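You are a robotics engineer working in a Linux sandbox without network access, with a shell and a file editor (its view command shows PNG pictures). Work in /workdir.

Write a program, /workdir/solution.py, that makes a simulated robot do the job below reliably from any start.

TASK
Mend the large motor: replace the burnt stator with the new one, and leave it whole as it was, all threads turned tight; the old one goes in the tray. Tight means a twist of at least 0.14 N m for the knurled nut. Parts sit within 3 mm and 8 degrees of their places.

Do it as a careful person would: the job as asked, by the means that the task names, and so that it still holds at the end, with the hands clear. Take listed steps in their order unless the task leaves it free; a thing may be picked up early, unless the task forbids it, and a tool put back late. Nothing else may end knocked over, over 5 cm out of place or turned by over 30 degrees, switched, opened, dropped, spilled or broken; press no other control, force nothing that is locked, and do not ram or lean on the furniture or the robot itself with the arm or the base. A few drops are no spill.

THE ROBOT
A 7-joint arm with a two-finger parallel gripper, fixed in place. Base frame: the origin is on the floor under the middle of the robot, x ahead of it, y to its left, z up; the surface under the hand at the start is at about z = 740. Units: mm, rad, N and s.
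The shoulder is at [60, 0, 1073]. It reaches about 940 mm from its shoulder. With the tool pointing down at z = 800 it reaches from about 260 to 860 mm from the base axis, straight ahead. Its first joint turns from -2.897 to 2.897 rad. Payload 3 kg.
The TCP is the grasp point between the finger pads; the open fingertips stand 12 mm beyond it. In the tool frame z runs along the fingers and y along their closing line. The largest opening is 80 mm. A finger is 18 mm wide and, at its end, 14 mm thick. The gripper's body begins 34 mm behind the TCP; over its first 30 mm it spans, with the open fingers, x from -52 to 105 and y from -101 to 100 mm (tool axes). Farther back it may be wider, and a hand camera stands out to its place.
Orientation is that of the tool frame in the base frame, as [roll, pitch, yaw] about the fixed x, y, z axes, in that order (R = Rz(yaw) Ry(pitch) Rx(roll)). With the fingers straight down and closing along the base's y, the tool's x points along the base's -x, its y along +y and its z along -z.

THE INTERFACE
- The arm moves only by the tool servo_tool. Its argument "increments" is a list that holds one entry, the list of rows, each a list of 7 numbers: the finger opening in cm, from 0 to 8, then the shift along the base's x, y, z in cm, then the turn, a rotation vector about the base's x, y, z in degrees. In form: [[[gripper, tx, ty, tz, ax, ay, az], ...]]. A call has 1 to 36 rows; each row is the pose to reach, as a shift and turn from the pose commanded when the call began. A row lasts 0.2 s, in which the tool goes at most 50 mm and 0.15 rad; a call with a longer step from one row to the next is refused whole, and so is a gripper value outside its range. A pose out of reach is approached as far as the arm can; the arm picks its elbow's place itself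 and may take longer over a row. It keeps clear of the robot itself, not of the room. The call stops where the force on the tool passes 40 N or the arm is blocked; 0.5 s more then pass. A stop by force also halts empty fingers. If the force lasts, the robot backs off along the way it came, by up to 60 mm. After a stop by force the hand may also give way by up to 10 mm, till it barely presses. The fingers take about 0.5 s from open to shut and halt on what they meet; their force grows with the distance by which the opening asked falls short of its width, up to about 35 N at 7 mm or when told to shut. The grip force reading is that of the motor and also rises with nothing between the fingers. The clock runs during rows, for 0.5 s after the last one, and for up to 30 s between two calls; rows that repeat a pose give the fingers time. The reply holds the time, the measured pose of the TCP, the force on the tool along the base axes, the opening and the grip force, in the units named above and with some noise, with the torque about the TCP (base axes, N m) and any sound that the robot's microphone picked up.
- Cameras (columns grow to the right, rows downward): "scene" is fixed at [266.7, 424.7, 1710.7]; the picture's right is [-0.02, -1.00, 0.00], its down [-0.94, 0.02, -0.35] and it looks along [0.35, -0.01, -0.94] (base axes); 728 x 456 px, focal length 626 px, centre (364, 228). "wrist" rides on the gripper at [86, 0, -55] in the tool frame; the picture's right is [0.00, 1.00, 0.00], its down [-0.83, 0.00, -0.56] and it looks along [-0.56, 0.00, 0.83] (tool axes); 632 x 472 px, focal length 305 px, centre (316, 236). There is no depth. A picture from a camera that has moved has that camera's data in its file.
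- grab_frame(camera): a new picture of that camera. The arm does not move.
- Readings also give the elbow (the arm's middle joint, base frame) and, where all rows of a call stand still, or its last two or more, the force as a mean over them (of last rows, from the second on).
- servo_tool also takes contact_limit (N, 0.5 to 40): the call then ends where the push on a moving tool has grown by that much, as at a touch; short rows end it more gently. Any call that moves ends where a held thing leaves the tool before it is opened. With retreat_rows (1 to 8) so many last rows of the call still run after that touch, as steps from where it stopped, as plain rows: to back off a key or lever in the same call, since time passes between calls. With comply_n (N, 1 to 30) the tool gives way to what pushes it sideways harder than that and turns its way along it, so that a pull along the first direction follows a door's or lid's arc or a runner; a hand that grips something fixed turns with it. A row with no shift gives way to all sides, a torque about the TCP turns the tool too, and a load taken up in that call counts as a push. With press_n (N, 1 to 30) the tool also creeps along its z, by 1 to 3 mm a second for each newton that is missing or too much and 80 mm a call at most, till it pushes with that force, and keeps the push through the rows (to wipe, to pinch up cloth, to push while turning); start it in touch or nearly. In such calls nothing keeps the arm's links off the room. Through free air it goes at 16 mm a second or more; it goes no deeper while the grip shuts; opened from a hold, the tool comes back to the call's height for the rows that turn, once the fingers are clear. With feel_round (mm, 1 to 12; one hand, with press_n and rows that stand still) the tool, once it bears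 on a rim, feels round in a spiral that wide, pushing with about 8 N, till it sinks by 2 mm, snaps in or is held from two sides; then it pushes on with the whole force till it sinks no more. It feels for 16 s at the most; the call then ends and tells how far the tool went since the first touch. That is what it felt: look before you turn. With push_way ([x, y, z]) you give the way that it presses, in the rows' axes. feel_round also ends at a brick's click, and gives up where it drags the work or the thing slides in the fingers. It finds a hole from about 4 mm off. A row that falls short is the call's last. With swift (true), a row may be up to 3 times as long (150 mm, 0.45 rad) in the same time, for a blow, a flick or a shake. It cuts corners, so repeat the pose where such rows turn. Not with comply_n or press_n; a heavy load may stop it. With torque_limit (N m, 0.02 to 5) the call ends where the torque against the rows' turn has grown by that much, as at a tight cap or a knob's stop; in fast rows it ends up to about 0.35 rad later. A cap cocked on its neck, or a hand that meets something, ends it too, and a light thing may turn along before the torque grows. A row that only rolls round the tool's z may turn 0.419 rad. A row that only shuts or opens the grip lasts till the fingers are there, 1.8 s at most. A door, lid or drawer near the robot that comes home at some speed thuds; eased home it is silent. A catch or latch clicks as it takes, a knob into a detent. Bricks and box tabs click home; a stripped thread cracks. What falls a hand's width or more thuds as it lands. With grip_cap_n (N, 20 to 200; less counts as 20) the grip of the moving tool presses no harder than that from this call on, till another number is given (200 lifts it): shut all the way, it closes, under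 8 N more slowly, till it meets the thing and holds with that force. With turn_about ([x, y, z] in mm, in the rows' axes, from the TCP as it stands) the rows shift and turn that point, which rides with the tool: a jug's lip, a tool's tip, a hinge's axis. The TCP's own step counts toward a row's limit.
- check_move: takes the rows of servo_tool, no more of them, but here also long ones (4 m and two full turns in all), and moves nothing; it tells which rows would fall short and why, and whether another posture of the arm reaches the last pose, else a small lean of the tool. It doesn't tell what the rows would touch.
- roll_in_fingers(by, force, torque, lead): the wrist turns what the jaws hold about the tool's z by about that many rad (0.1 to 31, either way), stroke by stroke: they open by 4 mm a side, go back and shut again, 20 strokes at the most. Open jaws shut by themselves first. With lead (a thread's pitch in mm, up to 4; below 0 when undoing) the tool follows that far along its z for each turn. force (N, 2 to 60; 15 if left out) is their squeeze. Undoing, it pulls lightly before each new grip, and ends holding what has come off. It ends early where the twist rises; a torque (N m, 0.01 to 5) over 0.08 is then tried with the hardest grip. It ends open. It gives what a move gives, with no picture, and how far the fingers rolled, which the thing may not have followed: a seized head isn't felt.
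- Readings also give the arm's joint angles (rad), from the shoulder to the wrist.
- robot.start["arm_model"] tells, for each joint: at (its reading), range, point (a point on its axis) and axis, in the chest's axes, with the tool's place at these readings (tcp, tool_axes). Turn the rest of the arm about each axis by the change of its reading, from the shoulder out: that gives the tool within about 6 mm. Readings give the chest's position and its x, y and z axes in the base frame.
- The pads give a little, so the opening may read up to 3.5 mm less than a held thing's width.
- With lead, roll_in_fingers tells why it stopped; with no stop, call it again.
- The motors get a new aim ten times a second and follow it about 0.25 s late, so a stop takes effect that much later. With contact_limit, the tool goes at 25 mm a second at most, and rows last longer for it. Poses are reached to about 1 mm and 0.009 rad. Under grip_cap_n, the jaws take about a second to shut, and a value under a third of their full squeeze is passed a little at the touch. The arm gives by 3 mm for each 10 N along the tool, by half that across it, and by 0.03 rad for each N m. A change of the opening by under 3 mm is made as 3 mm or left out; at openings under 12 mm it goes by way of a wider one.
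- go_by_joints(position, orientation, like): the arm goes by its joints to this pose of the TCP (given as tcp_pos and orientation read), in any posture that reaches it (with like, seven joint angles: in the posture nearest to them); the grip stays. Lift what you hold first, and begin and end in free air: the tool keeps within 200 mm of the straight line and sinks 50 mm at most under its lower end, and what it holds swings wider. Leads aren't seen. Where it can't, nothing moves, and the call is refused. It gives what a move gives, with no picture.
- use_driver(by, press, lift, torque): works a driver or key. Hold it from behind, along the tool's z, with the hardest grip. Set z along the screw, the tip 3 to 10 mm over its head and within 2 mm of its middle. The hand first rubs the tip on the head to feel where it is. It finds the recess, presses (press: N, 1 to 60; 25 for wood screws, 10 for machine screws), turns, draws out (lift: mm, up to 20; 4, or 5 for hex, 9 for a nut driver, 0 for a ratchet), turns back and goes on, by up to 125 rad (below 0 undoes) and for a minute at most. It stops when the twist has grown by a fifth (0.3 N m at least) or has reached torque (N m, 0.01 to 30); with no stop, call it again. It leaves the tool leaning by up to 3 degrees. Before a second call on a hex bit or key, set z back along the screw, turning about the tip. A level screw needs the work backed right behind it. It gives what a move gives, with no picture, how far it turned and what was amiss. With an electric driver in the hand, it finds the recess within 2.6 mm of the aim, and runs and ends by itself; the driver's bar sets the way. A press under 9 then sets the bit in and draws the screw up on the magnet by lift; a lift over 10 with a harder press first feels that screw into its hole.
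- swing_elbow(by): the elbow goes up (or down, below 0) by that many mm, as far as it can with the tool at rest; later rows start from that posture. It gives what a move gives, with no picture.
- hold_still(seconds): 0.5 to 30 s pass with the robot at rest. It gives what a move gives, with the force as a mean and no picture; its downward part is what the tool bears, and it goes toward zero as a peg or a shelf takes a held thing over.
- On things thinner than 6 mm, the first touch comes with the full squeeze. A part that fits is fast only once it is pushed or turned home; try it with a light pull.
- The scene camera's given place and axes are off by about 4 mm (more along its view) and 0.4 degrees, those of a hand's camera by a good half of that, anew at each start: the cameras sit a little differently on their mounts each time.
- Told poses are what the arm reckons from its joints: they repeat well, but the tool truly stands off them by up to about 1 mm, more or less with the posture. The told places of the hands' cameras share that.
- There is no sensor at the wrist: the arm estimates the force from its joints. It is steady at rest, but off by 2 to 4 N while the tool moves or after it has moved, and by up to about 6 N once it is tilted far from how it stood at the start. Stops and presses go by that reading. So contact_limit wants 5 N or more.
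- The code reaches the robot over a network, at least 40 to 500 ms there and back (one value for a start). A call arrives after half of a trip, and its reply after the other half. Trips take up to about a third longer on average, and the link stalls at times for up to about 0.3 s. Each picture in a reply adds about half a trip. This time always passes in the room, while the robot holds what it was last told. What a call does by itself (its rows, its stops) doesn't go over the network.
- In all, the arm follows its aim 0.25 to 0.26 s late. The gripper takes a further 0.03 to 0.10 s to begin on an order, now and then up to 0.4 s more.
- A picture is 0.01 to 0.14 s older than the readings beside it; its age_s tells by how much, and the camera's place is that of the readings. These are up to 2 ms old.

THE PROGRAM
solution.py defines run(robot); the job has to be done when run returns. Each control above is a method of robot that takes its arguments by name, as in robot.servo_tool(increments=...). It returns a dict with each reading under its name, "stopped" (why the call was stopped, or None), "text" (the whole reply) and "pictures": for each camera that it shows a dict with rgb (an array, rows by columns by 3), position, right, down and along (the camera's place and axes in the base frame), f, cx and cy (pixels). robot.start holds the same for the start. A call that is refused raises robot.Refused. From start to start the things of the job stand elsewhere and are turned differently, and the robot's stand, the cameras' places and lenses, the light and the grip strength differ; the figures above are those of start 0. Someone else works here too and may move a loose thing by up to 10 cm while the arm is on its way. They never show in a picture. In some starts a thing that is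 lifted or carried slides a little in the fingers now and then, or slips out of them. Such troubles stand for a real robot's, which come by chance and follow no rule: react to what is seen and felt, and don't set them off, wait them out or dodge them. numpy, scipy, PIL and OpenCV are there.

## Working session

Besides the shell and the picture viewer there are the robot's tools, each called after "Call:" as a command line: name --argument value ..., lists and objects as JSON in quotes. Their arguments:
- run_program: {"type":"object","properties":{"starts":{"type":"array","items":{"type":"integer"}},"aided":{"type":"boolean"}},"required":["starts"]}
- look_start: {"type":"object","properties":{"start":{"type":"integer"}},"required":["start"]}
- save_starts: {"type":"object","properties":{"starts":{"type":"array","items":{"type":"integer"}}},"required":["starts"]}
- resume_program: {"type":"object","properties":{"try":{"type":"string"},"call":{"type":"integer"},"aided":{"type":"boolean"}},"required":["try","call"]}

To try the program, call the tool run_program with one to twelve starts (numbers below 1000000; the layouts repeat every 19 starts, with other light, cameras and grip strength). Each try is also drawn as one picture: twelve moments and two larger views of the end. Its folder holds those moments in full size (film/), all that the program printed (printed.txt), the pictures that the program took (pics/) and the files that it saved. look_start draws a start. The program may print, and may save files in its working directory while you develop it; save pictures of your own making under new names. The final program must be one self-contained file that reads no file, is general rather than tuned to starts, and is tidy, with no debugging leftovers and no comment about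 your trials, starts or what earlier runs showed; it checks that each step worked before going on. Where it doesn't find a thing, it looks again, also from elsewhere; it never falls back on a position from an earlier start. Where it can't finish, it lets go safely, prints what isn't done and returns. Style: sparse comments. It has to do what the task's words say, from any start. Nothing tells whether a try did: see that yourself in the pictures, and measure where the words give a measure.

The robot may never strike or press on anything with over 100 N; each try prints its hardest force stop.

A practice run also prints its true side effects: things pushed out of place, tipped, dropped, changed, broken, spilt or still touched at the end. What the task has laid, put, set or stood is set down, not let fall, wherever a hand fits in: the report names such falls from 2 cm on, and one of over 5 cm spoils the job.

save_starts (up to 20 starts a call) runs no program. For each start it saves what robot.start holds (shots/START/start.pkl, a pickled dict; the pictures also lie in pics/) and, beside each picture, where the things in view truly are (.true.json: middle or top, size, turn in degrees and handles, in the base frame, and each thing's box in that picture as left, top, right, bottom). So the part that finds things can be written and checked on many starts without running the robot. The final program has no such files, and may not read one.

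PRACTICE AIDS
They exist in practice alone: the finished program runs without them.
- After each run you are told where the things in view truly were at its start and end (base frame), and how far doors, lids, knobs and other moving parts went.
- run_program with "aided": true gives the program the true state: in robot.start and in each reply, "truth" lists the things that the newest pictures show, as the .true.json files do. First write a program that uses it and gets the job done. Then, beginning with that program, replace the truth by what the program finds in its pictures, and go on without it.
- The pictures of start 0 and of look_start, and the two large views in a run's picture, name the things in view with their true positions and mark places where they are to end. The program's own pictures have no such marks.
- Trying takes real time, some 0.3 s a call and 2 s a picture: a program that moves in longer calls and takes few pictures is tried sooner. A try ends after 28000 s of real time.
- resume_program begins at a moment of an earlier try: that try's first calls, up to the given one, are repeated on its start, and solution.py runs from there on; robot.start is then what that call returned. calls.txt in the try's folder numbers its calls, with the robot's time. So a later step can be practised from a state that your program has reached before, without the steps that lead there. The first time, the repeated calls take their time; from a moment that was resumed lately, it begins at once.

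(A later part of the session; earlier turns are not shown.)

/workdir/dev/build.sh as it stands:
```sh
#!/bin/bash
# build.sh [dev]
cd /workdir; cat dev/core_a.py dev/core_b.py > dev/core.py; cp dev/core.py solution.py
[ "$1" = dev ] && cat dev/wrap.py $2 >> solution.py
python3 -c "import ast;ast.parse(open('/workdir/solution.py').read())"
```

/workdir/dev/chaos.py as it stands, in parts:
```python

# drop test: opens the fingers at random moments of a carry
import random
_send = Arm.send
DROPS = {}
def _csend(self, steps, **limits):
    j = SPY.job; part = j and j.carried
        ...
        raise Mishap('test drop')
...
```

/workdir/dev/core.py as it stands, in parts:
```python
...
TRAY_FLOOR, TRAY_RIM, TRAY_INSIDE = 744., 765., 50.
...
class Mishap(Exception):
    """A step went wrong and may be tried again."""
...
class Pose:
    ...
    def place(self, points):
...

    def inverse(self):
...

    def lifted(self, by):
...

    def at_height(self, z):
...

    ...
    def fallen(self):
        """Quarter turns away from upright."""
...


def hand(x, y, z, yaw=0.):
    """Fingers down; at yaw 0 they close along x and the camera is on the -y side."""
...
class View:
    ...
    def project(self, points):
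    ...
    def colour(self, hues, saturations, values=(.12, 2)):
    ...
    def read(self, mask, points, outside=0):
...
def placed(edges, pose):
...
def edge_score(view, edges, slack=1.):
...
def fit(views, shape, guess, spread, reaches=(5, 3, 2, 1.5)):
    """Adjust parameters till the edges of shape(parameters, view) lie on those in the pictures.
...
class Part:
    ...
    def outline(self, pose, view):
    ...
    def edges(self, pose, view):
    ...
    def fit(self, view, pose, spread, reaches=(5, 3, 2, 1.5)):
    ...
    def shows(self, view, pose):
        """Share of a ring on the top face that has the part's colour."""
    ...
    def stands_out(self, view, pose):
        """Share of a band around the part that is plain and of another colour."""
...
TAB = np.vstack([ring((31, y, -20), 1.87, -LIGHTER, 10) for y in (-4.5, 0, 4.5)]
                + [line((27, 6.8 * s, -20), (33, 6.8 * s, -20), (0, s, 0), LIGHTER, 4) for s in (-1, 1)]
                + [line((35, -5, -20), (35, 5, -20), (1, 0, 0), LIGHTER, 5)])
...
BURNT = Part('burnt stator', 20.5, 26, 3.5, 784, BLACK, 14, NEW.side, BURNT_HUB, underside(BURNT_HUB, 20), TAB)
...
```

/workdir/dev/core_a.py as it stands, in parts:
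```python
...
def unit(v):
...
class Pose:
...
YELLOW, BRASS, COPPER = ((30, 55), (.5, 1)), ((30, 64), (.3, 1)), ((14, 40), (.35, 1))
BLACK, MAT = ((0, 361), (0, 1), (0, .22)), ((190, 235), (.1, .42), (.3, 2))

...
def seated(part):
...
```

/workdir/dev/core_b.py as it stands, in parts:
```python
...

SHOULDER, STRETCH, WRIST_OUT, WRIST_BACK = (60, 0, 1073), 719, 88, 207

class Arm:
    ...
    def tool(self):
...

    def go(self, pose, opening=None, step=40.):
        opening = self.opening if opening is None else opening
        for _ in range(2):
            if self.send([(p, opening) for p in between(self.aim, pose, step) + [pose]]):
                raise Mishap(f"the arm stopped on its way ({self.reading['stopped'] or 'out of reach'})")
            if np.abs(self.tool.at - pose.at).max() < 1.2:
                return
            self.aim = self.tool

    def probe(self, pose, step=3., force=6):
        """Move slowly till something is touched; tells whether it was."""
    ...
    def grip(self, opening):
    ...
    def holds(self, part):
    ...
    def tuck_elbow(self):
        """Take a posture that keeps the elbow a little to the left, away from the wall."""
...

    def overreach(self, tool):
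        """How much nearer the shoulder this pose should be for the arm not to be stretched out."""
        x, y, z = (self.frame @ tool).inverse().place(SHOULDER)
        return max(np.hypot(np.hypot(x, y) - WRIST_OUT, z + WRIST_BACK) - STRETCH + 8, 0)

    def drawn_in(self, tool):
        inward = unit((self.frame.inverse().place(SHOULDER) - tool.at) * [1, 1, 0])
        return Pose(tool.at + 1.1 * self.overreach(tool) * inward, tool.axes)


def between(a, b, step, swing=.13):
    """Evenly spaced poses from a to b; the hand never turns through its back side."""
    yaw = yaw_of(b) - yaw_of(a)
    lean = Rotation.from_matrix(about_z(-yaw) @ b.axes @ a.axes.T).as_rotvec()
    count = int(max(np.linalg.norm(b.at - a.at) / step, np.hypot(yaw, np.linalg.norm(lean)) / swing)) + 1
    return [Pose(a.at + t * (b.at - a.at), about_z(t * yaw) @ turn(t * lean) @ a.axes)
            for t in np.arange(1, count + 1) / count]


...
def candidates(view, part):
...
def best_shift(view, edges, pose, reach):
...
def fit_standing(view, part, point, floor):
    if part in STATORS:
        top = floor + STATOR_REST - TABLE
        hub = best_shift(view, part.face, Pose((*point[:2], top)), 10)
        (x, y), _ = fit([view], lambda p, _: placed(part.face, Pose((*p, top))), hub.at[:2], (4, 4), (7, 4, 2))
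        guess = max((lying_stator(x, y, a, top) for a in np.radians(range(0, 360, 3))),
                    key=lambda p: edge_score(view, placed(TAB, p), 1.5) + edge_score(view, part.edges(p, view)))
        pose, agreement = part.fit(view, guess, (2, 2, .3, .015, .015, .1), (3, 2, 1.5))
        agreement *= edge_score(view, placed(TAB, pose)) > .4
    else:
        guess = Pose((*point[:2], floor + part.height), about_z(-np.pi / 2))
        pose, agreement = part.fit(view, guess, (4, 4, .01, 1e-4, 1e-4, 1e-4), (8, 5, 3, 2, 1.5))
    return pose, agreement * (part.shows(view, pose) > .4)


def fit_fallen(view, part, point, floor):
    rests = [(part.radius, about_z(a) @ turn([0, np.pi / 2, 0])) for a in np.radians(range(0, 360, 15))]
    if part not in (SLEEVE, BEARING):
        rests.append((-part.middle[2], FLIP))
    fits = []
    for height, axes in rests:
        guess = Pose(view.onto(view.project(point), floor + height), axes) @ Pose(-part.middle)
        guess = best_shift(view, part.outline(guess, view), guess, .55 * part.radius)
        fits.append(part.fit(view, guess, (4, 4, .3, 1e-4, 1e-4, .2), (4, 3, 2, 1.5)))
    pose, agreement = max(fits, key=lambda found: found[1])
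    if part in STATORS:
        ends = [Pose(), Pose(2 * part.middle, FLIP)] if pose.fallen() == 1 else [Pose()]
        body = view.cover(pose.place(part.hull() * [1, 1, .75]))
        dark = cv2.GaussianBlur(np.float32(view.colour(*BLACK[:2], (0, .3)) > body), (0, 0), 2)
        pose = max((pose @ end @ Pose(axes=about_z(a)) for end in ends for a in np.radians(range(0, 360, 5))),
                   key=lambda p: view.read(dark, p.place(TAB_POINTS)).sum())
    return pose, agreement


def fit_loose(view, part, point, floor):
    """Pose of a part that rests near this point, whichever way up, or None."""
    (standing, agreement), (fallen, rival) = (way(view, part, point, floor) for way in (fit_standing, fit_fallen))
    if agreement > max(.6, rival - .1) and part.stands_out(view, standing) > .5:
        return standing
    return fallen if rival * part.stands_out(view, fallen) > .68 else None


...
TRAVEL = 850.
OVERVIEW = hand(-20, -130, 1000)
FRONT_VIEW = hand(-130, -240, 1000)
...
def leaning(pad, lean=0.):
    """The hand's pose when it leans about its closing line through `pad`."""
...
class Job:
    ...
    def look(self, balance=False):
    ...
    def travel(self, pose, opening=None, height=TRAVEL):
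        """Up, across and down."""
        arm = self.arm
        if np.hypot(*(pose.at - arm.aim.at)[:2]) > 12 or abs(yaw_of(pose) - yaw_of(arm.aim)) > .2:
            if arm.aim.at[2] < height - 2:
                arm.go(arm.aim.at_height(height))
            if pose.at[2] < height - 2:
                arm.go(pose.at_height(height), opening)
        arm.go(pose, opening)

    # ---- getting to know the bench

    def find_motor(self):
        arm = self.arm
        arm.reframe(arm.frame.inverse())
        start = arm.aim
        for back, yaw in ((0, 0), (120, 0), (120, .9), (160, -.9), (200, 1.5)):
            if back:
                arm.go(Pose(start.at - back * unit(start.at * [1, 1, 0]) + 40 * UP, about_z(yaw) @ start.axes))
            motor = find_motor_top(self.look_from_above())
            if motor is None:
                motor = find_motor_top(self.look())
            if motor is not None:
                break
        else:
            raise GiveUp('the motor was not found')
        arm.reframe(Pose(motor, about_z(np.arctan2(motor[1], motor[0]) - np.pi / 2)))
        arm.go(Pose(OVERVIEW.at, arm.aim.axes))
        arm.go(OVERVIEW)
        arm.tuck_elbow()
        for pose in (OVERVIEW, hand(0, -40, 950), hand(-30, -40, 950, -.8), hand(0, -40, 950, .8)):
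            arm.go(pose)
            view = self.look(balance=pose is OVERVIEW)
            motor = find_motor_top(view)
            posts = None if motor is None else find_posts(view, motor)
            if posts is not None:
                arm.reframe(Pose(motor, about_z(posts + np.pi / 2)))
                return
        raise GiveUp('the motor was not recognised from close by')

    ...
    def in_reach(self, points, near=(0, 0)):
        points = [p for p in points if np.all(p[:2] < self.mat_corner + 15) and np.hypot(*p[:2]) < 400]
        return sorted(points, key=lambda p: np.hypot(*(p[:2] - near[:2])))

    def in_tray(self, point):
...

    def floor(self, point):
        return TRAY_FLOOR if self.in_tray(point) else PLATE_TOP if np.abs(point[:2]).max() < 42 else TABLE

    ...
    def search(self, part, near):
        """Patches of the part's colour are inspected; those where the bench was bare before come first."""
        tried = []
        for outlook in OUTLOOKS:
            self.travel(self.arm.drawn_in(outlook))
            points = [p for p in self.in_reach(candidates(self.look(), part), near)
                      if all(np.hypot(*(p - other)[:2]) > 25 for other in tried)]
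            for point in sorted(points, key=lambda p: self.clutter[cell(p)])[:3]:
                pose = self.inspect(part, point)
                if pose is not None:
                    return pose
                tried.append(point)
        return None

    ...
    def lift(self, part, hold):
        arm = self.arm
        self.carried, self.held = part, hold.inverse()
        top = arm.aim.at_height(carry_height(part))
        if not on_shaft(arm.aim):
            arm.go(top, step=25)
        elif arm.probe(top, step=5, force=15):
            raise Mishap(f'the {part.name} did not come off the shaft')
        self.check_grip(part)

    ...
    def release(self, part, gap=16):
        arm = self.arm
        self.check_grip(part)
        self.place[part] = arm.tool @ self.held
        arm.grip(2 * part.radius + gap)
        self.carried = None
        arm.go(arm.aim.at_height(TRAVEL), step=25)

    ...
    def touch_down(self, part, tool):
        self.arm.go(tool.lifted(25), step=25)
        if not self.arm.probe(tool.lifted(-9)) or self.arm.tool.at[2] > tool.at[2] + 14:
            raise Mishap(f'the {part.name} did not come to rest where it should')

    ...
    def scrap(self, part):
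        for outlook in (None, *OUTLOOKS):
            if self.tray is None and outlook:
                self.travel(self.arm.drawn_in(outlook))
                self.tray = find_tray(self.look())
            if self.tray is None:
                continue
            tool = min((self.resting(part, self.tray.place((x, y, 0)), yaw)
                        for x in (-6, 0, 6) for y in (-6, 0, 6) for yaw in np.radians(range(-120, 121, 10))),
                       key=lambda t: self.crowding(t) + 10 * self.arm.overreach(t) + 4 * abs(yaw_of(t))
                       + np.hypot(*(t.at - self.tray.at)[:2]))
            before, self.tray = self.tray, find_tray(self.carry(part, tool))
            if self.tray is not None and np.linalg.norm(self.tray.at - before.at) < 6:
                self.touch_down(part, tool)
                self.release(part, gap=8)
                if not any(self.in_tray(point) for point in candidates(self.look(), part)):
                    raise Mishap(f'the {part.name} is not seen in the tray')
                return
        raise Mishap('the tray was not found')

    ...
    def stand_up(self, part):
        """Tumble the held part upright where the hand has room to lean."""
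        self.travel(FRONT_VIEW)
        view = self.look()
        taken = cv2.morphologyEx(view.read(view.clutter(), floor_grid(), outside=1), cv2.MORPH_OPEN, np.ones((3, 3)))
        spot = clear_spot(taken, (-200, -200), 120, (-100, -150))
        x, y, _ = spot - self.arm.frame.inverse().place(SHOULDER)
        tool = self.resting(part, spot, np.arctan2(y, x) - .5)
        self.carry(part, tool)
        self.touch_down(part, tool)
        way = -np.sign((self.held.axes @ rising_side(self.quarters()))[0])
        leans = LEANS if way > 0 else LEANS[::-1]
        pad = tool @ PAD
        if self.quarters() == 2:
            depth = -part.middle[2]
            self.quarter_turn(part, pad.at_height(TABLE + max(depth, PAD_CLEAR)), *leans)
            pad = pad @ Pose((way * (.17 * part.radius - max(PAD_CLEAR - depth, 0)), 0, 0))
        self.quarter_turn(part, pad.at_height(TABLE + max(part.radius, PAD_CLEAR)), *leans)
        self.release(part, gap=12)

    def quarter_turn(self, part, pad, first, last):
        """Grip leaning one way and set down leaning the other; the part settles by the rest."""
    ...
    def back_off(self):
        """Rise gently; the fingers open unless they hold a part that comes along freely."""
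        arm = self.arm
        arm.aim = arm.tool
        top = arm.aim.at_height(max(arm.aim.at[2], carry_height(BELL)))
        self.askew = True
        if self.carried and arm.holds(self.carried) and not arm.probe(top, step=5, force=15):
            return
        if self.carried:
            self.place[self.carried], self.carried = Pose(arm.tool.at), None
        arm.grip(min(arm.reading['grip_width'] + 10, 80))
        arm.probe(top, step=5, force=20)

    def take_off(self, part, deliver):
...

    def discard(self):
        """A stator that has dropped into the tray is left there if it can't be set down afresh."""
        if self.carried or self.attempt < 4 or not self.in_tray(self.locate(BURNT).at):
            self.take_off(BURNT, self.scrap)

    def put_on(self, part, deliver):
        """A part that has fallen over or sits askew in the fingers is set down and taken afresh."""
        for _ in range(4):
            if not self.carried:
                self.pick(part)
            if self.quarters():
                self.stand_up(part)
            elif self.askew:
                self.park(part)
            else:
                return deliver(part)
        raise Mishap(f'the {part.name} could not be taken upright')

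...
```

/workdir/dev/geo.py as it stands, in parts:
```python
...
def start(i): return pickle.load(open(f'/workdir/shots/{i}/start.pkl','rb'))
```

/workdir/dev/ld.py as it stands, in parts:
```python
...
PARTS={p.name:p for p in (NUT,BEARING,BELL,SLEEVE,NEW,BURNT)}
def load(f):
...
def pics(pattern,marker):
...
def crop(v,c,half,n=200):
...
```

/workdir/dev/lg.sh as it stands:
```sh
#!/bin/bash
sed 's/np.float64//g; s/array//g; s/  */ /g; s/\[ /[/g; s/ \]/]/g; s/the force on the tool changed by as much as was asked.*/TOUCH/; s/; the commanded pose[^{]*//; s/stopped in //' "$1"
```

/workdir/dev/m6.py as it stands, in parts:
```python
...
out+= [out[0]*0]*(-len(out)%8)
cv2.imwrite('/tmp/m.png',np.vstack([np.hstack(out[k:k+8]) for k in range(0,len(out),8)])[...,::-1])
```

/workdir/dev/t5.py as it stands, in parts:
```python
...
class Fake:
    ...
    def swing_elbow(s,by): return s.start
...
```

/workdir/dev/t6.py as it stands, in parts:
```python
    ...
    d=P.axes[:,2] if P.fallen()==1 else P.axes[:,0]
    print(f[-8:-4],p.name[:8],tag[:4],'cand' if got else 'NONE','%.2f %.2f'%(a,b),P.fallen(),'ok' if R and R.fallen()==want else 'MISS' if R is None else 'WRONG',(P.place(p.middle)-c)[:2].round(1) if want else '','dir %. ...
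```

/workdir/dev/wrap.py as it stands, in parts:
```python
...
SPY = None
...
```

```bash
cd /workdir; dev/lg.sh runs/024_start7/log.txt | grep -n "@drop" ; dev/lg.sh runs/024_start7/log.txt | awk '/@drop burnt/{f=1} f' | grep -v "^ fit" | cut -c1-210 | head -70
```

```text
124:@drop knurled nut [-13.33 -66.67 851.]
165:@drop ball bearing [0. 0. 831.5]
201:@drop motor bell [0. 0. 855.38]
237:@drop spacer sleeve [0. 0. 830.73]
277:@drop burnt stator [123.8 45.4 840.83]
@drop burnt stator [123.8 45.4 840.83]
161 312.1 servo [123.9 44.7 840.7] yaw -30.1 tilt 0.1 F [2.2 -1.7 -0.8] Tz -0.12 w 46.3 elb -101 
162 314.4 servo [123.9 44.7 840.8] yaw -30.1 tilt 0.1 F [2.1 -1.8 -0.8] Tz -0.12 w 0.0 elb -101 
!! scrap test drop
>> back_off
163 315.9 servo [123.9 44.7 840.8] yaw -30.1 tilt 0.1 F [2.2 -1.8 -0.8] Tz -0.12 w 9.9 elb -101 
164 318.0 servo {'conta': 20} [124.1 45.3 870.6] yaw -30.1 tilt 0.1 F [1.8 1.2 -3.6] Tz -0.19 w 9.9 elb -104 
 after ('knurled ', ([-20.4, -99.8, 747.]), 'yaw', 24, 'tilt', 0) ('ball bea', ([-32.4, -157.8, 744.]), 'yaw', 0, 'tilt', 0) ('motor be', ([51.6, -111.8, 757.]), 'yaw', -1, 'tilt', 0) ('spacer s', ([-75.4, -112
>> pick burnt stator
>> locate burnt stator
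>> inspect burnt stator 
165 321.2 servo [118.1 29.8 875.1] yaw 51.6 tilt 0.0 F [1.7 0.5 0.2] Tz -0.1 w 9.9 elb -80 
166 pic v024 wrist
 found None None true c [145.7 74.1 757.] yaw 29 tilt 179
>> search burnt stator 
167 325.1 servo [-19.9 -129.5 999.9] yaw -0.2 tilt 0.3 F [2.8 -0.2 -2.4] Tz -0.11 w 9.9 elb -158 
168 pic v025 wrist
>> inspect burnt stator 
169 328.4 servo [-358.1 22.7 874.8] yaw 51.6 tilt 0.3 F [2.5 0.9 -1.8] Tz -0.2 w 9.9 elb -211 
170 pic v026 wrist
 found None None true c [145.7 74.1 757.] yaw 29 tilt 179
>> inspect burnt stator 
171 333.7 servo [118.7 68.2 875.1] yaw 51.6 tilt 0.4 F [1.5 -0. -2.1] Tz -0.15 w 9.9 elb -63 
172 pic v027 wrist
 found None None true c [145.7 74.1 757.] yaw 29 tilt 179
173 338.7 servo [-129.7 -240. 999.7] yaw 0.1 tilt 0.4 F [1. 1.6 -1.3] Tz -0.18 w 9.9 elb -213 
174 pic v028 wrist
>> inspect burnt stator 
175 341.3 servo [-127.6 -273.1 962.] yaw 15.5 tilt 0.2 F [1.7 -0.9 -1.1] Tz -0.27 w 9.9 elb 105 {'out of reach, approached as far as the arm can': "row 3 (row 3: the arm would meet the robot's body; short by 21
!! inspect the arm stopped on its way (out of reach)
!! search the arm stopped on its way (out of reach)
!! locate the arm stopped on its way (out of reach)
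!! pick the arm stopped on its way (out of reach)
>> back_off
176 342.8 servo [-127.5 -273.2 962.1] yaw 15.5 tilt 0.1 F [1.6 -0.8 -1.2] Tz -0.27 w 20.0 elb 105 
177 343.9 servo {'conta': 20} [-127.5 -273.2 962.1] yaw 15.5 tilt 0.1 F [1.7 -0.7 -1.1] Tz -0.27 w 20.0 elb 105 
 after ('knurled ', ([-20.4, -99.8, 747.]), 'yaw', 24, 'tilt', 0) ('ball bea', ([-32.4, -157.8, 744.]), 'yaw', 0, 'tilt', 0) ('motor be', ([51.6, -111.8, 757.]), 'yaw', -1, 'tilt', 0) ('spacer s', ([-75.4, -112
>> pick burnt stator
>> locate burnt stator
>> inspect burnt stator 
178 347.0 servo [26. -74. 905.4] yaw -28.7 tilt 0.4 F [-0.3 -1. -1.1] Tz -0.14 w 20.0 elb 123 row 8: the arm was blocked{'the forearm leant on something, up to 39 N': ''}
!! inspect the arm stopped on its way (row 8: the arm was blocked
!! locate the arm stopped on its way (row 8: the arm was blocked
!! pick the arm stopped on its way (row 8: the arm was blocked
>> back_off
179 348.3 servo [26.1 -74.1 905.4] yaw -28.7 tilt 0.4 F [-0.2 -0.9 -1.] Tz -0.13 w 29.9 elb 124 
180 349.4 servo {'conta': 20} [26.1 -74.1 905.4] yaw -28.7 tilt 0.4 F [-0.2 -1. -1.1] Tz -0.13 w 29.9 elb 124 
 after ('knurled ', ([-20.4, -99.8, 747.]), 'yaw', 24, 'tilt', 0) ('ball bea', ([-32.4, -157.8, 744.]), 'yaw', 0, 'tilt', 0) ('motor be', ([51.6, -111.8, 757.]), 'yaw', -1, 'tilt', 0) ('spacer s', ([-75.4, -112
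>> pick burnt stator
>> locate burnt stator
>> inspect burnt stator 
181 351.5 servo [59.9 -40.7 893.7] yaw -18.6 tilt 0.8 F [-1. 1.7 -0.8] Tz -0.2 w 29.9 elb 118 row 3: the arm was blocked{'the forearm leant on something, up to 36 N': ''}
!! inspect the arm stopped on its way (row 3: the arm was blocked
!! locate the arm stopped on its way (row 3: the arm was blocked
!! pick the arm stopped on its way (row 3: the arm was blocked
>> back_off
182 353.0 servo [59.9 -40.8 893.8] yaw -18.6 tilt 0.8 F [-0.7 1.6 -0.9] Tz -0.2 w 40.0 elb 117 
183 354.1 servo {'conta': 20} [59.9 -40.8 893.8] yaw -18.6 tilt 0.8 F [-0.8 1.6 -0.9] Tz -0.19 w 40.0 elb 117 
 after ('knurled ', ([-20.4, -99.8, 747.]), 'yaw', 24, 'tilt', 0) ('ball bea', ([-32.4, -157.8, 744.]), 'yaw', 0, 'tilt', 0) ('motor be', ([51.6, -111.8, 757.]), 'yaw', -1, 'tilt', 0) ('spacer s', ([-75.4, -112
>> locate burnt stator
>> inspect burnt stator 
184 356.7 servo [85.6 -11.2 885.9] yaw 11.5 tilt 0.4 F [2.6 -0.7 -0.8] Tz -0.1 w 40.0 elb 116 row 6: the arm was blocked (forearm on something outside){'the forearm leant on something, up to 34 N': '', 'hardest
!! inspect the arm stopped on its way (row 6: the arm was blocked (forearm on something outside)
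!! locate the arm stopped on its way (row 6: the arm was blocked (forearm on something outside)
>> back_off
185 358.2 servo [85.6 -11.2 885.9] yaw 11.5 tilt 0.4 F [2.7 -0.5 -0.9] Tz -0.09 w 49.9 elb 116 {'hardest press of base, trunk or arm so far': '31 N'}
186 359.3 servo {'conta': 20} [85.6 -11.2 885.9] yaw 11.5 tilt 0.4 F [2.8 -0.5 -1.] Tz -0.09 w 49.9 elb 116 {'hardest press of base, trunk or arm so far': '31 N'}
 after ('knurled ', ([-20.4, -99.8, 747.]), 'yaw', 24, 'tilt', 0) ('ball bea', ([-32.4, -157.8, 744.]), 'yaw', 0, 'tilt', 0) ('motor be', ([51.6, -111.8, 757.]), 'yaw', -1, 'tilt', 0) ('spacer s', ([-75.4, -112
>> locate burnt stator
>> inspect burnt stator 
```

```bash
cd /workdir; for s in 7 16 11 4; do echo == $s; dev/lg.sh runs/024_start$s/log.txt | grep "@drop\|^ found\|^ after" | cut -c1-330 | awk '/@drop/{print; n=0; next} n<3{ if ($1=="after") next; print; n++}' | cut -c1-150; done
```

```text
== 7
@drop knurled nut [-13.33 -66.67 851.]
 found (([31.46, -178.75, 755.]), 'hd -90.0 tilt 0.0') 0 true c [31.6 -178.8 747.] yaw 24 tilt 0
@drop ball bearing [0. 0. 831.5]
@drop motor bell [0. 0. 855.38]
@drop spacer sleeve [0. 0. 830.73]
@drop burnt stator [123.8 45.4 840.83]
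 found None None true c [145.7 74.1 757.] yaw 29 tilt 179
 found None None true c [145.7 74.1 757.] yaw 29 tilt 179
 found None None true c [145.7 74.1 757.] yaw 29 tilt 179
== 16
@drop ball bearing [-78. -112. 769.5]
 found (([-77.33, -111.47, 749.]), 'hd -90.0 tilt 0.0') 0 true c [-77.4 -112.3 744.] yaw 0 tilt 0
@drop motor bell [-36. -172. 850.25]
 found (([-35.78, -172.1 , 774.]), 'hd -90.0 tilt 0.0') 0 true c [-36.3 -173. 757.] yaw 0 tilt 0
@drop spacer sleeve [0. 0. 811.45]
@drop burnt stator [118.97 27.55 790.]
 found None None true c [128.8 54.9 756.] yaw -20 tilt 10
 found None None true c [128.8 54.9 756.] yaw -20 tilt 10
 found None None true c [128.8 54.9 756.] yaw -20 tilt 10
== 11
@drop motor bell [42. -88.5 870.]
 found None None true c [66.6 -959.3 17.] yaw -150 tilt 0
 found None None true c [66.6 -959.3 17.] yaw -150 tilt 0
 found None None true c [66.6 -959.3 17.] yaw -150 tilt 0
== 4
@drop knurled nut [-20. -100. 802.33]
 found (([-20.15, -99.36, 755.]), 'hd -90.0 tilt 0.0') 0 true c [-19.9 -98.7 747.] yaw 45 tilt 0
@drop ball bearing [0. 0. 850.]
@drop motor bell [0. 0. 845.62]
@drop spacer sleeve [-40. -164. 826.]
 found (([-40.9 , -163.82, 752.]), 'hd -90.0 tilt 0.0') 0 true c [-40.7 -163.7 746.] yaw 0 tilt 0
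@drop burnt stator [109.25 -102.51 784.33]
 found None None true c [110.1 -90.4 756.] yaw 0 tilt 10
 found None None true c [110.1 -90.4 756.] yaw 0 tilt 10
 found None None true c [110.1 -90.4 756.] yaw 0 tilt 10
```

```bash
cd /workdir; cat > dev/m7.py <<'EOF'
from ld import *
def show(v,c,p,P,half,n=230):
    im,M=crop(v,c,half,n); im=np.uint8(255*(im/255.)**.7)
    m=cv2.warpAffine(v.colour(*p.colour)*255,M,(n,n),flags=cv2.INTER_NEAREST)
    if P is not None:
        for q in v.project(p.edges(P,v)[:,:3]): cv2.circle(im,tuple(int(round(x)) for x in M@[*q,1]),1,(255,0,255),-1)
    return np.vstack([im,np.dstack([m]*3)])
out=[]
for s in (7,16,4):
    L=open(f'runs/024_start{s}/log.txt').read().split('@drop burnt')[1]
    ks=[int(k) for k in re.findall(r'>> inspect burnt[^\n]*\n(?:\d+ [^p][^\n]*\n)*\d+ pic v(\d+)',L)]
    n=0
    for k in ks:
        v=load(f'runs/024_start{s}/v{k:03d}.pkl'); T=[t for t in v.d['truth'] if t['name']=='burnt stator']
        if not T: continue
        c=v.F.inverse().place(T[0]['centre'])
        if np.hypot(*(c-v.tool.at)[:2])>60 or n>=(2 if s!=4 else 1): continue
        n+=1
        cs=[q for q in candidates(v,BURNT) if np.hypot(*(q-c)[:2])<40]; pt=cs[0] if cs else c
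        (S,a),(P,b)=fit_standing(v,BURNT,pt,TRAY_FLOOR),fit_fallen(v,BURNT,pt,TRAY_FLOOR)
        print(s,k,len(cs),pt,'%.2f %.2f'%(a,BURNT.stands_out(v,S)),'%.2f %.2f'%(b,BURNT.stands_out(v,P)),P.fallen(),BURNT.shows(v,S),edge_score(v,placed(TAB,S)))
        out.append(show(v,c,BURNT,S if s!=7 else P,50))
cv2.imwrite('/tmp/m.png',np.hstack(out)[...,::-1])
EOF
python3 dev/m7.py
```

```text
7 24 1 [153.39  74.36 755.4 ] 0.66 0.50 0.78 0.40 2 1.0 0.4728879814942639
7 27 1 [156.54  71.61 755.4 ] 0.00 0.41 0.85 0.39 2 1.0 0.39910299297586316
16 25 1 [132.56  63.27 755.4 ] 0.89 0.28 0.70 0.38 1 1.0 0.8074455159387197
16 28 1 [133.43  62.38 755.4 ] 0.89 0.20 0.78 0.16 2 1.0 0.9073544947974624
4 26 1 [108.04 -79.62 755.4 ] 0.87 0.44 0.74 0.50 2 1.0 0.7453113237439749
```

View /tmp/m.png

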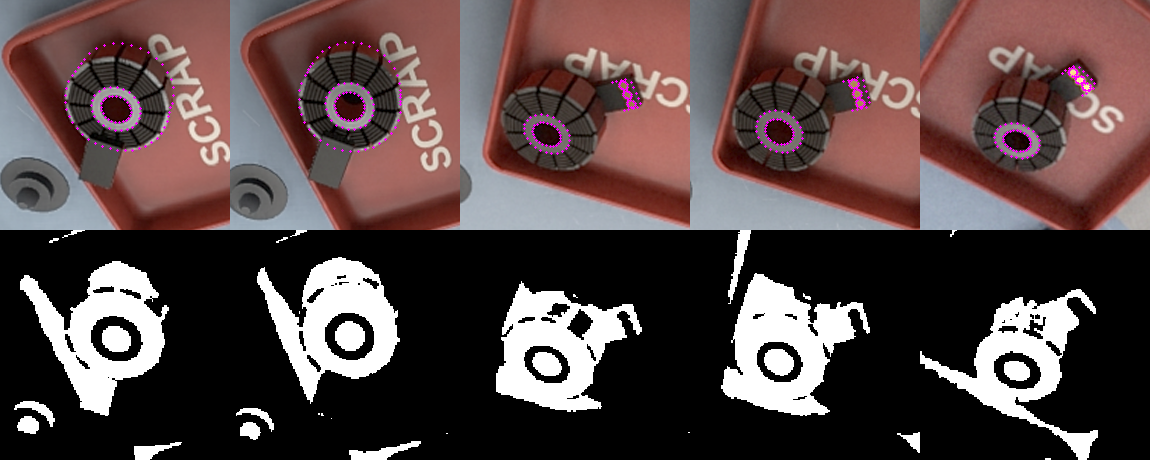

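```bash
cd /workdir; for s in 16 4; do echo == $s; dev/lg.sh runs/024_start$s/log.txt | awk '/@drop burnt/{f=1} f' | grep "servo" | grep -v conta | sed 's/ F \[[^]]*\] Tz [^ ]* w [^ ]*//; s/servo //; s/tilt [^ ]*//' | cut -c1-110 | awk -v s=$s '(s==16 && NR>2 && NR<75) || (s==4 && NR>2 && NR<12)' | awk '{printf "%s %s %s y%s e%s | ", $3,$4,$5,$7,$9; if (NR%4==0) print ""}'; echo; done; for s in 7 16 11 4; do dev/lg.sh runs/024_start$s/log.txt | awk '/@drop burnt/{exit} {print}' | grep -o "elb [-0-9]*" | sort -k2 -n | sed -n '1p;$p' | tr '\n' ' '; echo; done
```

```text
== 16
[115.8 12. 874.6] y51.8 e51 | [-20.2 -130.4 1000.3] y0.2 e-38 | [-356.7 22.4 874.3] y51.5 e-93 | [116.4 48.8 874.8] y51.6 e74 | 
[-129.9 -240. 999.7] y0.2 e-89 | [-109.7 -39.9 980.] y0.3 e-15 | [-355.5 -47.4 874.8] y51.9 e-56 | [70. -40.5 979.8] y-0.0 e18 | 
[0.1 0. 849.2] y-0.0 e48 | [0.1 0.2 849.3] y-0.0 e48 | [99.1 12.2 875.7] y-51.4 e52 | [-20.3 -130.3 1000.8] y0.1 e-51 | 
[-32.2 75.2 875.1] y-51.5 e20 | [-391.3 30.8 875.9] y-51.5 e-117 | [109.8 47.8 875.9] y-51.5 e66 | [-129.7 -240.2 1000.3] y0.1 e-82 | 
[-110.1 -40.2 980.3] y-0.0 e-19 | [-394.7 -48.8 875.8] y-51.4 e-106 | [70.4 -40.1 980.2] y-0.1 e13 | [-0.2 0. 850.7] y0.3 e40 | 
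[0. -0. 850.9] y0.3 e40 | [116.4 1.9 875.1] y-0.1 e71 | [-20.1 -130.2 999.9] y-0.1 e-57 | [116.1 37.8 874.3] y-0.1 e78 | 
[-375.1 11.8 874.4] y-0.1 e-95 | [-130.4 -240.6 999.6] y-0.1 e-67 | [-109.7 -40.6 979.5] y-0.1 e-22 | [70.8 -40.2 979.7] y-0.1 e10 | 
[-0.1 -0.2 849.6] y-0.1 e26 | [0. -0.3 849.7] y-0.1 e27 | [116.8 11.8 875.2] y51.7 e81 | [-19.8 -130. 1000.6] y-0.2 e-57 | 
[116.6 47.7 875.] y51.5 e86 | [-356.1 20.2 875.] y51.5 e-84 | [-130.3 -240.9 1000.1] y-0.1 e-70 | [-109.5 -40.3 979.6] y-0.1 e-22 | 
[70. -40.5 980.3] y-0.1 e10 | [0.1 -0.2 850.3] y-0.1 e28 | [0. -0.3 850.3] y-0.1 e28 | [99.4 11.9 874.6] y-51.4 e38 | 
[-20.1 -130.6 1000.3] y-0.0 e-41 | [-393.5 24.6 874.7] y-51.5 e-122 | [110.5 48.7 874.9] y-51.5 e61 | [-129.7 -240. 999.9] y0.1 e-76 | 
[-109.7 -40.1 979.9] y-0.0 e-20 | [70.7 -40.4 979.9] y-0.0 e12 | [-0.7 -0.2 850.2] y-0.0 e32 | [-0.5 -0.3 850.3] y-0.0 e32 | 
[116.6 2.1 874.8] y-0.0 e64 | [-19.5 -130. 999.6] y0.1 e-52 | [-13.6 65.2 874.3] y0.1 e36 | [116.8 38.2 874.7] y-0.0 e76 | 
[-128.9 -240.6 999.9] y0.1 e-97 | [-109.7 -40. 979.2] y0.1 e-13 | [-382.7 14.2 874.6] y-0.0 e-89 | [70.8 -39.9 979.8] y-0.0 e21 | 
[0.6 -0.2 849.5] y0.1 e52 | [0.6 -0.2 849.5] y-0.0 e52 | [115.8 12.3 875.] y51.5 e112 | [-20.1 -129.9 1000.6] y0.1 e-84 | 
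[-355.6 28.1 874.6] y51.5 e-50 | [-354.5 -40. 875.7] y51.5 e-36 | [53.8 36.9 876.1] y51.8 e110 | [53.6 36.9 876.2] y51.8 e110 | 
[99.2 12.3 874.7] y-51.5 e70 | [-19.9 -130. 1000.] y0.1 e-63 | [-33.7 74.5 874.5] y-51.6 e43 | [109.9 47.7 875.2] y-51.5 e86 | 
[-129.8 -240. 1000.4] y-0.1 e-111 | [-109.9 -39.9 979.9] y0.2 e-7 | [-403. 22.9 875.4] y-51.4 e-110 | [70.2 -40.4 980.] y-0.1 e23 | 

== 4
[118.7 -117.8 875.3] y51.5 e-83 | [-19.5 -130.3 1000.1] y-0.2 e-139 | [119. -101.5 874.9] y51.1 e-84 | [-357.9 21.9 875.] y51.4 e-221 | 
[-130.2 -240.3 999.4] y-0.3 e-134 | [-131.9 -308. 923.7] y31.2 e82 | [-131.7 -308. 923.7] y31.1 e80 | [78.9 -123.1 878.] y-48.9 e132 | 
[78.4 -123.1 878.1] y-48.6 e132 | 
elb -168 elb 12 
elb -93 elb 33 
elb -139 elb 8 
elb -161 elb 60 
```

```bash
cd /workdir; python3 - <<'EOF'
def sub(s,old,new,count=1):
    assert s.count(old)>=1,old
    return s.replace(old,new,count)
def between(s,start,end,new):
    i=s.index(start); j=s.index(end,i); return s[:i]+new+s[j:]
a=open('dev/core_a.py').read()
a=sub(a,"((0, 361), (0, 1), (0, .22))","((0, 361), (0, .6), (0, .22))")
open('dev/core_a.py','w').write(a)
b=open('dev/core_b.py').read()
b=sub(b,"SHOULDER, STRETCH, WRIST_OUT, WRIST_BACK = (60, 0, 1073), 719, 88, 207","SHOULDER, NEAREST, STRETCH, WRIST_OUT, WRIST_BACK = (60, 0, 1073), 330, 719, 88, 207")
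b=between(b,"    def drawn_in(","\n\ndef between",'''    def outward(self, point):
        """From the shoulder to this point, seen from above."""
        return (point - self.frame.inverse().place(SHOULDER)) * [1, 1, 0]

    def in_range(self, tool):
        """The nearest pose where the arm is neither stretched out nor folded up."""
        out = self.outward(tool.at)
        return Pose(tool.at + unit(out) * (max(NEAREST - np.linalg.norm(out), 0) - 1.1 * self.overreach(tool)), tool.axes)
''')
b=b.replace('drawn_in','in_range')
b=sub(b,'''    def overreach(''','''    def free_elbow(self):
        """An elbow that has swung out towards the wall is raised."""
        if self.frame.inverse().place(self.reading['elbow'])[0] > 70:
            self.reading = self.robot.swing_elbow(by=300)
            self.aim = self.tool

    def overreach(''')
b=sub(b,"        x, y, _ = spot - self.arm.frame.inverse().place(SHOULDER)\n","        x, y, _ = self.arm.outward(spot)\n")
b=sub(b,"        self.travel(FRONT_VIEW)\n","        self.travel(self.arm.in_range(FRONT_VIEW))\n")
b=sub(b,"        self.release(part, gap=12)\n","        self.release(part, gap=12)\n        self.regroup()\n")
b=sub(b,'''    # ---- getting to know''','''    def regroup(self):
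        self.travel(OVERVIEW)
        self.arm.tuck_elbow()

    # ---- getting to know''')
b=sub(b,"        arm.go(OVERVIEW)\n        arm.tuck_elbow()\n","        self.regroup()\n")
b=sub(b,"        tried = []\n","        tried = []\n        self.regroup()\n")
b=sub(b,"np.hypot(*p[:2]) < 400]","np.abs(p[:2]).max() < 330]")
b=sub(b,'''        self.askew = True
        if self.carried and arm.holds(self.carried) and not arm.probe(top, step=5, force=15):
            return
        if self.carried:
            self.place[self.carried], self.carried = Pose(arm.tool.at), None
        arm.grip(min(arm.reading['grip_width'] + 10, 80))
        arm.probe(top, step=5, force=20)
''','''        self.askew = True
        if not self.carried or not arm.holds(self.carried) or arm.probe(top, step=5, force=15):
            if self.carried:
                self.place[self.carried], self.carried = Pose(arm.tool.at), None
            arm.grip(min(arm.reading['grip_width'] + 10, 80))
            arm.probe(top, step=5, force=20)
        arm.free_elbow()
''')
b=between(b,"    def discard(","    def put_on",'''    def discard(self):
        """A stator that has dropped into the tray is left there if it can't be set down afresh."""
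        if self.attempt > 3 and not self.carried and self.tray is not None:
            self.travel(OVERVIEW)
            if self.seen_in_tray(BURNT):
                print('The burnt stator lies in the tray as it fell.')
                return
        self.take_off(BURNT, self.scrap)

''')
b=sub(b,"if not any(self.in_tray(point) for point in candidates(self.look(), part)):","if not self.seen_in_tray(part):")
b=sub(b,"    def floor(self","    def seen_in_tray(self, part):\n        return any(self.in_tray(point) for point in candidates(self.look(), part))\n\n    def floor(self")
open('dev/core_b.py','w').write(b)
EOF
dev/build.sh dev dev/chaos.py; python3 dev/m7.py
cat > dev/t9.py <<'EOF'
from ld import *
for f,l in list(pics('runs/01[78]_*','>> locate burnt'))+list(pics('runs/024_*','>> locate burnt')):
    v=load(f)
    if np.hypot(*v.tool.at[:2])<3: print(round(BURNT.shows(v,seated(BURNT)),2),end=' ')
print()
R=pickle.load(open('/tmp/t7.pkl','rb'))
for r in sorted([r for r in R if not r[2] and r[6]==2],key=lambda r:-r[5])[:8]: print(r[0][7:],r[1],r[5],round(PARTS[r[1]].stands_out(load(r[0]),Pose(*r[9])),2))
EOF
python3 dev/t9.py
```

```text
7 24 1 [147.5   74.02 755.4 ] 0.66 0.66 0.78 0.52 2 1.0 0.4735552983260028
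7 27 1 [151.16  69.46 755.4 ] 0.00 0.75 0.85 0.70 2 1.0 0.3301303574006567
16 25 1 [130.57  62.16 755.4 ] 0.88 0.47 0.68 0.41 1 1.0 0.8078363868180735
16 28 1 [131.41  61.06 755.4 ] 0.90 0.44 0.76 0.35 2 0.9583333333333334 0.9093223513731742
4 26 1 [109.09 -83.77 755.4 ] 0.86 0.60 0.72 0.38 1 1.0 0.7461468514158555
1.0 0.96 0.96 1.0 0.92 0.96 1.0 1.0 1.0 1.0 0.96 1.0 1.0 1.0 0.92 0.96 1.0 1.0 1.0 1.0 1.0 0.92 0.92 
```

```bash
cd /workdir; python3 - <<'EOF'
def sub(s,old,new,count=1):
    assert s.count(old)>=1,old
    return s.replace(old,new,count)
b=open('dev/core_b.py').read()
b=sub(b,'''    if agreement > max(.6, rival - .1) and part.stands_out(view, standing) > .5:
        return standing
    return fallen if rival * part.stands_out(view, fallen) > .68 else None
''','''    if agreement > max(.6, rival - .1, .82 - .3 * part.stands_out(view, standing)):
        return standing
    alone = part.stands_out(view, fallen)
    return fallen if rival > (1.65 - alone if fallen.fallen() == 1 else 1 - .3 * alone) else None
''')
b=sub(b,'''        pose, agreement = part.fit(view, guess, (4, 4, .01, 1e-4, 1e-4, 1e-4), (8, 5, 3, 2, 1.5))
    return pose, agreement *''','''        guess = best_shift(view, part.outline(guess, view), guess, .55 * part.radius)
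        pose, agreement = part.fit(view, guess, (4, 4, .01, 1e-4, 1e-4, 1e-4))
    return pose, agreement *''')
open('dev/core_b.py','w').write(b)
EOF
dev/build.sh dev dev/chaos.py; python3 dev/t6.py | grep "MISS\|WRONG\|motor\|knurled  inv" | cut -c1-60; time OMP_NUM_THREADS=1 OPENBLAS_NUM_THREADS=1 timeout 500 python3 dev/t7.py; python3 dev/t8.py | cut -c1-330
```

```text
v005 motor be inve cand 0.72 0.87 2 ok [-0.4 -0.9] dir -1  1
v006 motor be inve cand 0.62 0.91 2 ok [-0.6 -1.1] dir 6  1.
v007 motor be inve cand 0.54 0.64 2 MISS [ 2.5 -1.7] dir 17 
v008 motor be inve cand 0.59 0.84 2 ok [-0.3 -1. ] dir 1  1.
v009 motor be inve cand 0.55 0.87 2 ok [-0.5 -1.4] dir -3  1
v010 motor be side cand 0.00 0.86 1 ok [-0.3 -0.7] dir 165  
v011 motor be side cand 0.00 0.88 1 ok [-0.4 -1.1] dir -14  
v012 motor be side cand 0.00 0.54 1 MISS [-3.8  0.9] dir 90 
v013 motor be side cand 0.30 0.86 1 ok [ 0.2 -1. ] dir 165  
v014 motor be side cand 0.00 0.90 1 ok [-0.2 -1.5] dir -15  
v015 motor be upri cand 0.92 0.83 2 ok    1.1s
v016 motor be upri cand 0.91 0.77 2 ok    1.1s
v017 motor be upri cand 0.94 0.74 2 ok    1.0s
v018 motor be upri cand 0.86 0.66 2 ok    1.0s
v019 motor be upri cand 0.83 0.51 2 ok    1.0s
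v026 knurled  inve cand 0.65 0.98 2 ok [-0.4 -0.6] dir -4  0
v027 knurled  inve cand 0.72 0.94 2 ok [-0.5  0.5] dir 3  0.
v028 knurled  inve cand 0.65 1.00 2 ok [-0.4 -1. ] dir -2  0
v029 knurled  inve cand 0.69 0.98 2 ok [-0.4 -0.7] dir -2  0
v030 knurled  inve cand 0.66 0.97 2 ok [-0.1 -0.5] dir -2  0
v018 new stat side cand 0.00 0.60 1 MISS [-2.3  6.4] dir 166
v022 new stat side cand 0.00 0.68 1 MISS [-0.9  7.2] dir 163
192
== ball bearing
 true 3 [(1.0, 0.86, 0.0), (0.99, 0.88, 0.11), (0.92, 0.99, 0.01)]
 false 115 [(0.66, 0.65, 0.02, '8_start15/v012', [-54.0, 94.0]), (0.64, 0.64, 0.05, '3_start6/v021', [-220.0, -184.0]), (0.82, 0.61, 0.04, '8_start9/v016', [-48.0, 83.0]), (0.7, 0.6, 0.03, '8_start14/v008', [9.0, 109.0])]
 false standing []
 true standing 40 [(0.8, 1.0, 0.16), (0.81, 0.93, 0.2), (1.0, 0.81, 0.22), (0.81, 0.99, 0.19), (0.81, 1.0, 0.18), (0.82, 1.0, 0.23)] max rival gap -0.03
== burnt stator
 true 0 []
 false 38 [(0.72, 0.74, 0.69, '8_start14/v020', [26.0, -30.0]), (0.66, 0.79, 0.36, '8_start15/v008', [-40.0, 87.0]), (0.64, 0.7, 0.17, '8_start9/v020', [-6.0, -4.0]), (0.62, 0.76, 0.2, '2_start6/v013', [-182.0, -206.0])]
 false standing []
 true standing 5 [(0.27, 0.77, 0.52), (0.3, 0.78, 0.53), (0.31, 0.78, 0.54), (0.32, 0.78, 0.53), (0.33, 0.74, 0.52)] max rival gap 0
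== knurled nut
 true 10 [(0.86, 0.95, 0.65), (0.88, 0.91, 0.66), (0.98, 0.89, 0.74), (1.0, 0.89, 0.77), (0.94, 0.9, 0.7), (0.94, 0.9, 0.65), (0.9, 0.99, 0.53), (0.94, 0.99, 0.68), (0.97, 1.0, 0.76)]
 false 0 []
 false standing []
 true standing 69 [(0.34, 0.86, 0.76), (0.5, 0.95, 0.8), (0.58, 0.97, 0.83), (0.73, 0.98, 0.82), (1.0, 0.76, 0.7), (0.78, 0.98, 0.82)] max rival gap -0.14
== motor bell
 true 21 [(0.79, 0.57, 0.41), (0.64, 0.86, 0.43), (0.77, 0.96, 0.44), (0.78, 0.96, 0.44), (0.8, 0.95, 0.42), (0.8, 0.95, 0.44), (0.81, 0.94, 0.44), (0.81, 0.96, 0.44), (0.81, 0.96, 0.44)]
 false 0 []
 false standing []
 true standing 19 [(0.73, 0.95, 0.64), (0.85, 0.97, 0.69), (0.85, 0.99, 0.7), (0.85, 1.0, 0.6), (0.86, 0.97, 0.7), (0.87, 0.96, 0.71)] max rival gap -0.1
== new stator
 true 19 [(0.6, 0.94, 0.19), (0.8, 0.62, 0.29), (0.67, 0.82, 0.25), (0.7, 0.68, 0.24), (0.68, 0.95, 0.28), (0.78, 0.93, 0.4), (0.94, 0.81, 0.4), (0.84, 0.95, 0.43), (0.84, 0.94, 0.28)]
 false 47 [(0.7, 0.75, 0.16, '8_start10/v026', [-6.0, -34.0]), (0.7, 0.64, 0.2, '8_start11/v014', [-0.0, 22.0]), (0.68, 0.64, 0.16, '8_start9/v014', [1.0, 23.0]), (0.64, 0.84, 0.34, '2_start6/v033', [-258.0, -76.0])]
 false standing []
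 true standing 32 [(0.0, 0.78, 0.13), (0.0, 0.74, 0.18), (0.0, 0.86, 0.26), (0.46, 0.92, 0.22), (0.48, 0.69, 0.29), (0.63, 0.93, 0.28)] max rival gap 0.07
== spacer sleeve
 true 5 [(0.97, 0.82, 0.83), (1.0, 0.85, 0.87), (1.0, 0.95, 0.88), (1.0, 0.97, 0.93), (0.99, 0.99, 0.89)]
 false 122 [(0.82, 0.74, 0.28, '8_start14/v020', [-51.0, 19.0]), (0.82, 0.63, 1.0, '8_start9/v036', [-235.0, -58.0]), (0.84, 0.62, 0.98, '3_start6/v011', [-275.0, -59.0]), (0.76, 0.61, 0.8, '3_start6/v010', [-312.0, -61.0])]
 false standing [(0.51, 0.34, 0.35), (0.61, 0.36, 0.31), (0.51, 0.39, 0.44), (0.54, 0.35, 0.49), (0.55, 0.39, 0.35)]
 true standing 12 [(1.0, 0.82, 0.98), (0.97, 0.98, 0.97), (0.97, 1.0, 0.91), (0.99, 0.98, 0.95), (1.0, 0.98, 0.93), (1.0, 0.99, 0.96)] max rival gap -0.2
real	2m44.516s
user	5m24.845s
sys	0m0.195s
```

```bash
cd /workdir; python3 - <<'EOF'
def sub(s,old,new,count=1):
    assert s.count(old)>=1,old
    return s.replace(old,new,count)
b=open('dev/core_b.py').read()
b=sub(b,'''    def go(self, pose, opening=None, step=40.):
        opening = self.opening if opening is None else opening
''','''    def go(self, pose, opening=None, gently=False):
        opening = self.opening if opening is None else opening
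        step = 25 if gently or opening == 0 else 40
''')
b=sub(b,"arm.go(top, step=25)","arm.go(top)")
b=sub(b,"self.arm.go(tool.lifted(25), step=25)","self.arm.go(tool.lifted(25))")
b=b.replace("at_height(TRAVEL), step=25)","at_height(TRAVEL), gently=True)")
assert 'step=25' not in b
open('dev/core_b.py','w').write(b)
EOF
cat > dev/chaos2.py <<'EOF'

# topple test: each part is let fall once from a leaning hand
import random
DONE = set()
_carry = Job.carry
def _ccarry(self, part, tool):
    if not isinstance(SPY.__dict__.get('rng'), random.Random): SPY.rng = random.Random(int(SPY.start['pictures']['wrist']['rgb'].sum()) + SEED)
    rng, a = SPY.rng, self.arm
    if part not in DONE and rng.random() < .8:
        DONE.add(part)
        spot = np.array([rng.uniform(-200, -130), rng.uniform(-170, -140), 0]) if rng.random() < .7 else np.array([-130, -60., 0])
        x, y, _ = a.outward(spot); pad = hand(*spot[:2], 860, np.arctan2(y, x) - .5)
        self.travel(leaning(pad), height=870); a.go(leaning(pad, rng.uniform(.9, 1.15)))
        a.go(a.aim.at_height(rng.uniform(800, 815))); L('@drop', part.name, a.aim.at)
        a.grip(2 * part.radius + 8); a.grip(2 * part.radius + 8); a.go(a.aim.at_height(870)); a.grip(0); a.go(leaning(pad))
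        raise Mishap('test drop')
    return _carry(self, part, tool)
Job.carry = _ccarry
SEED = 1
EOF
dev/build.sh dev dev/chaos2.py
```

```text
(no output)
```

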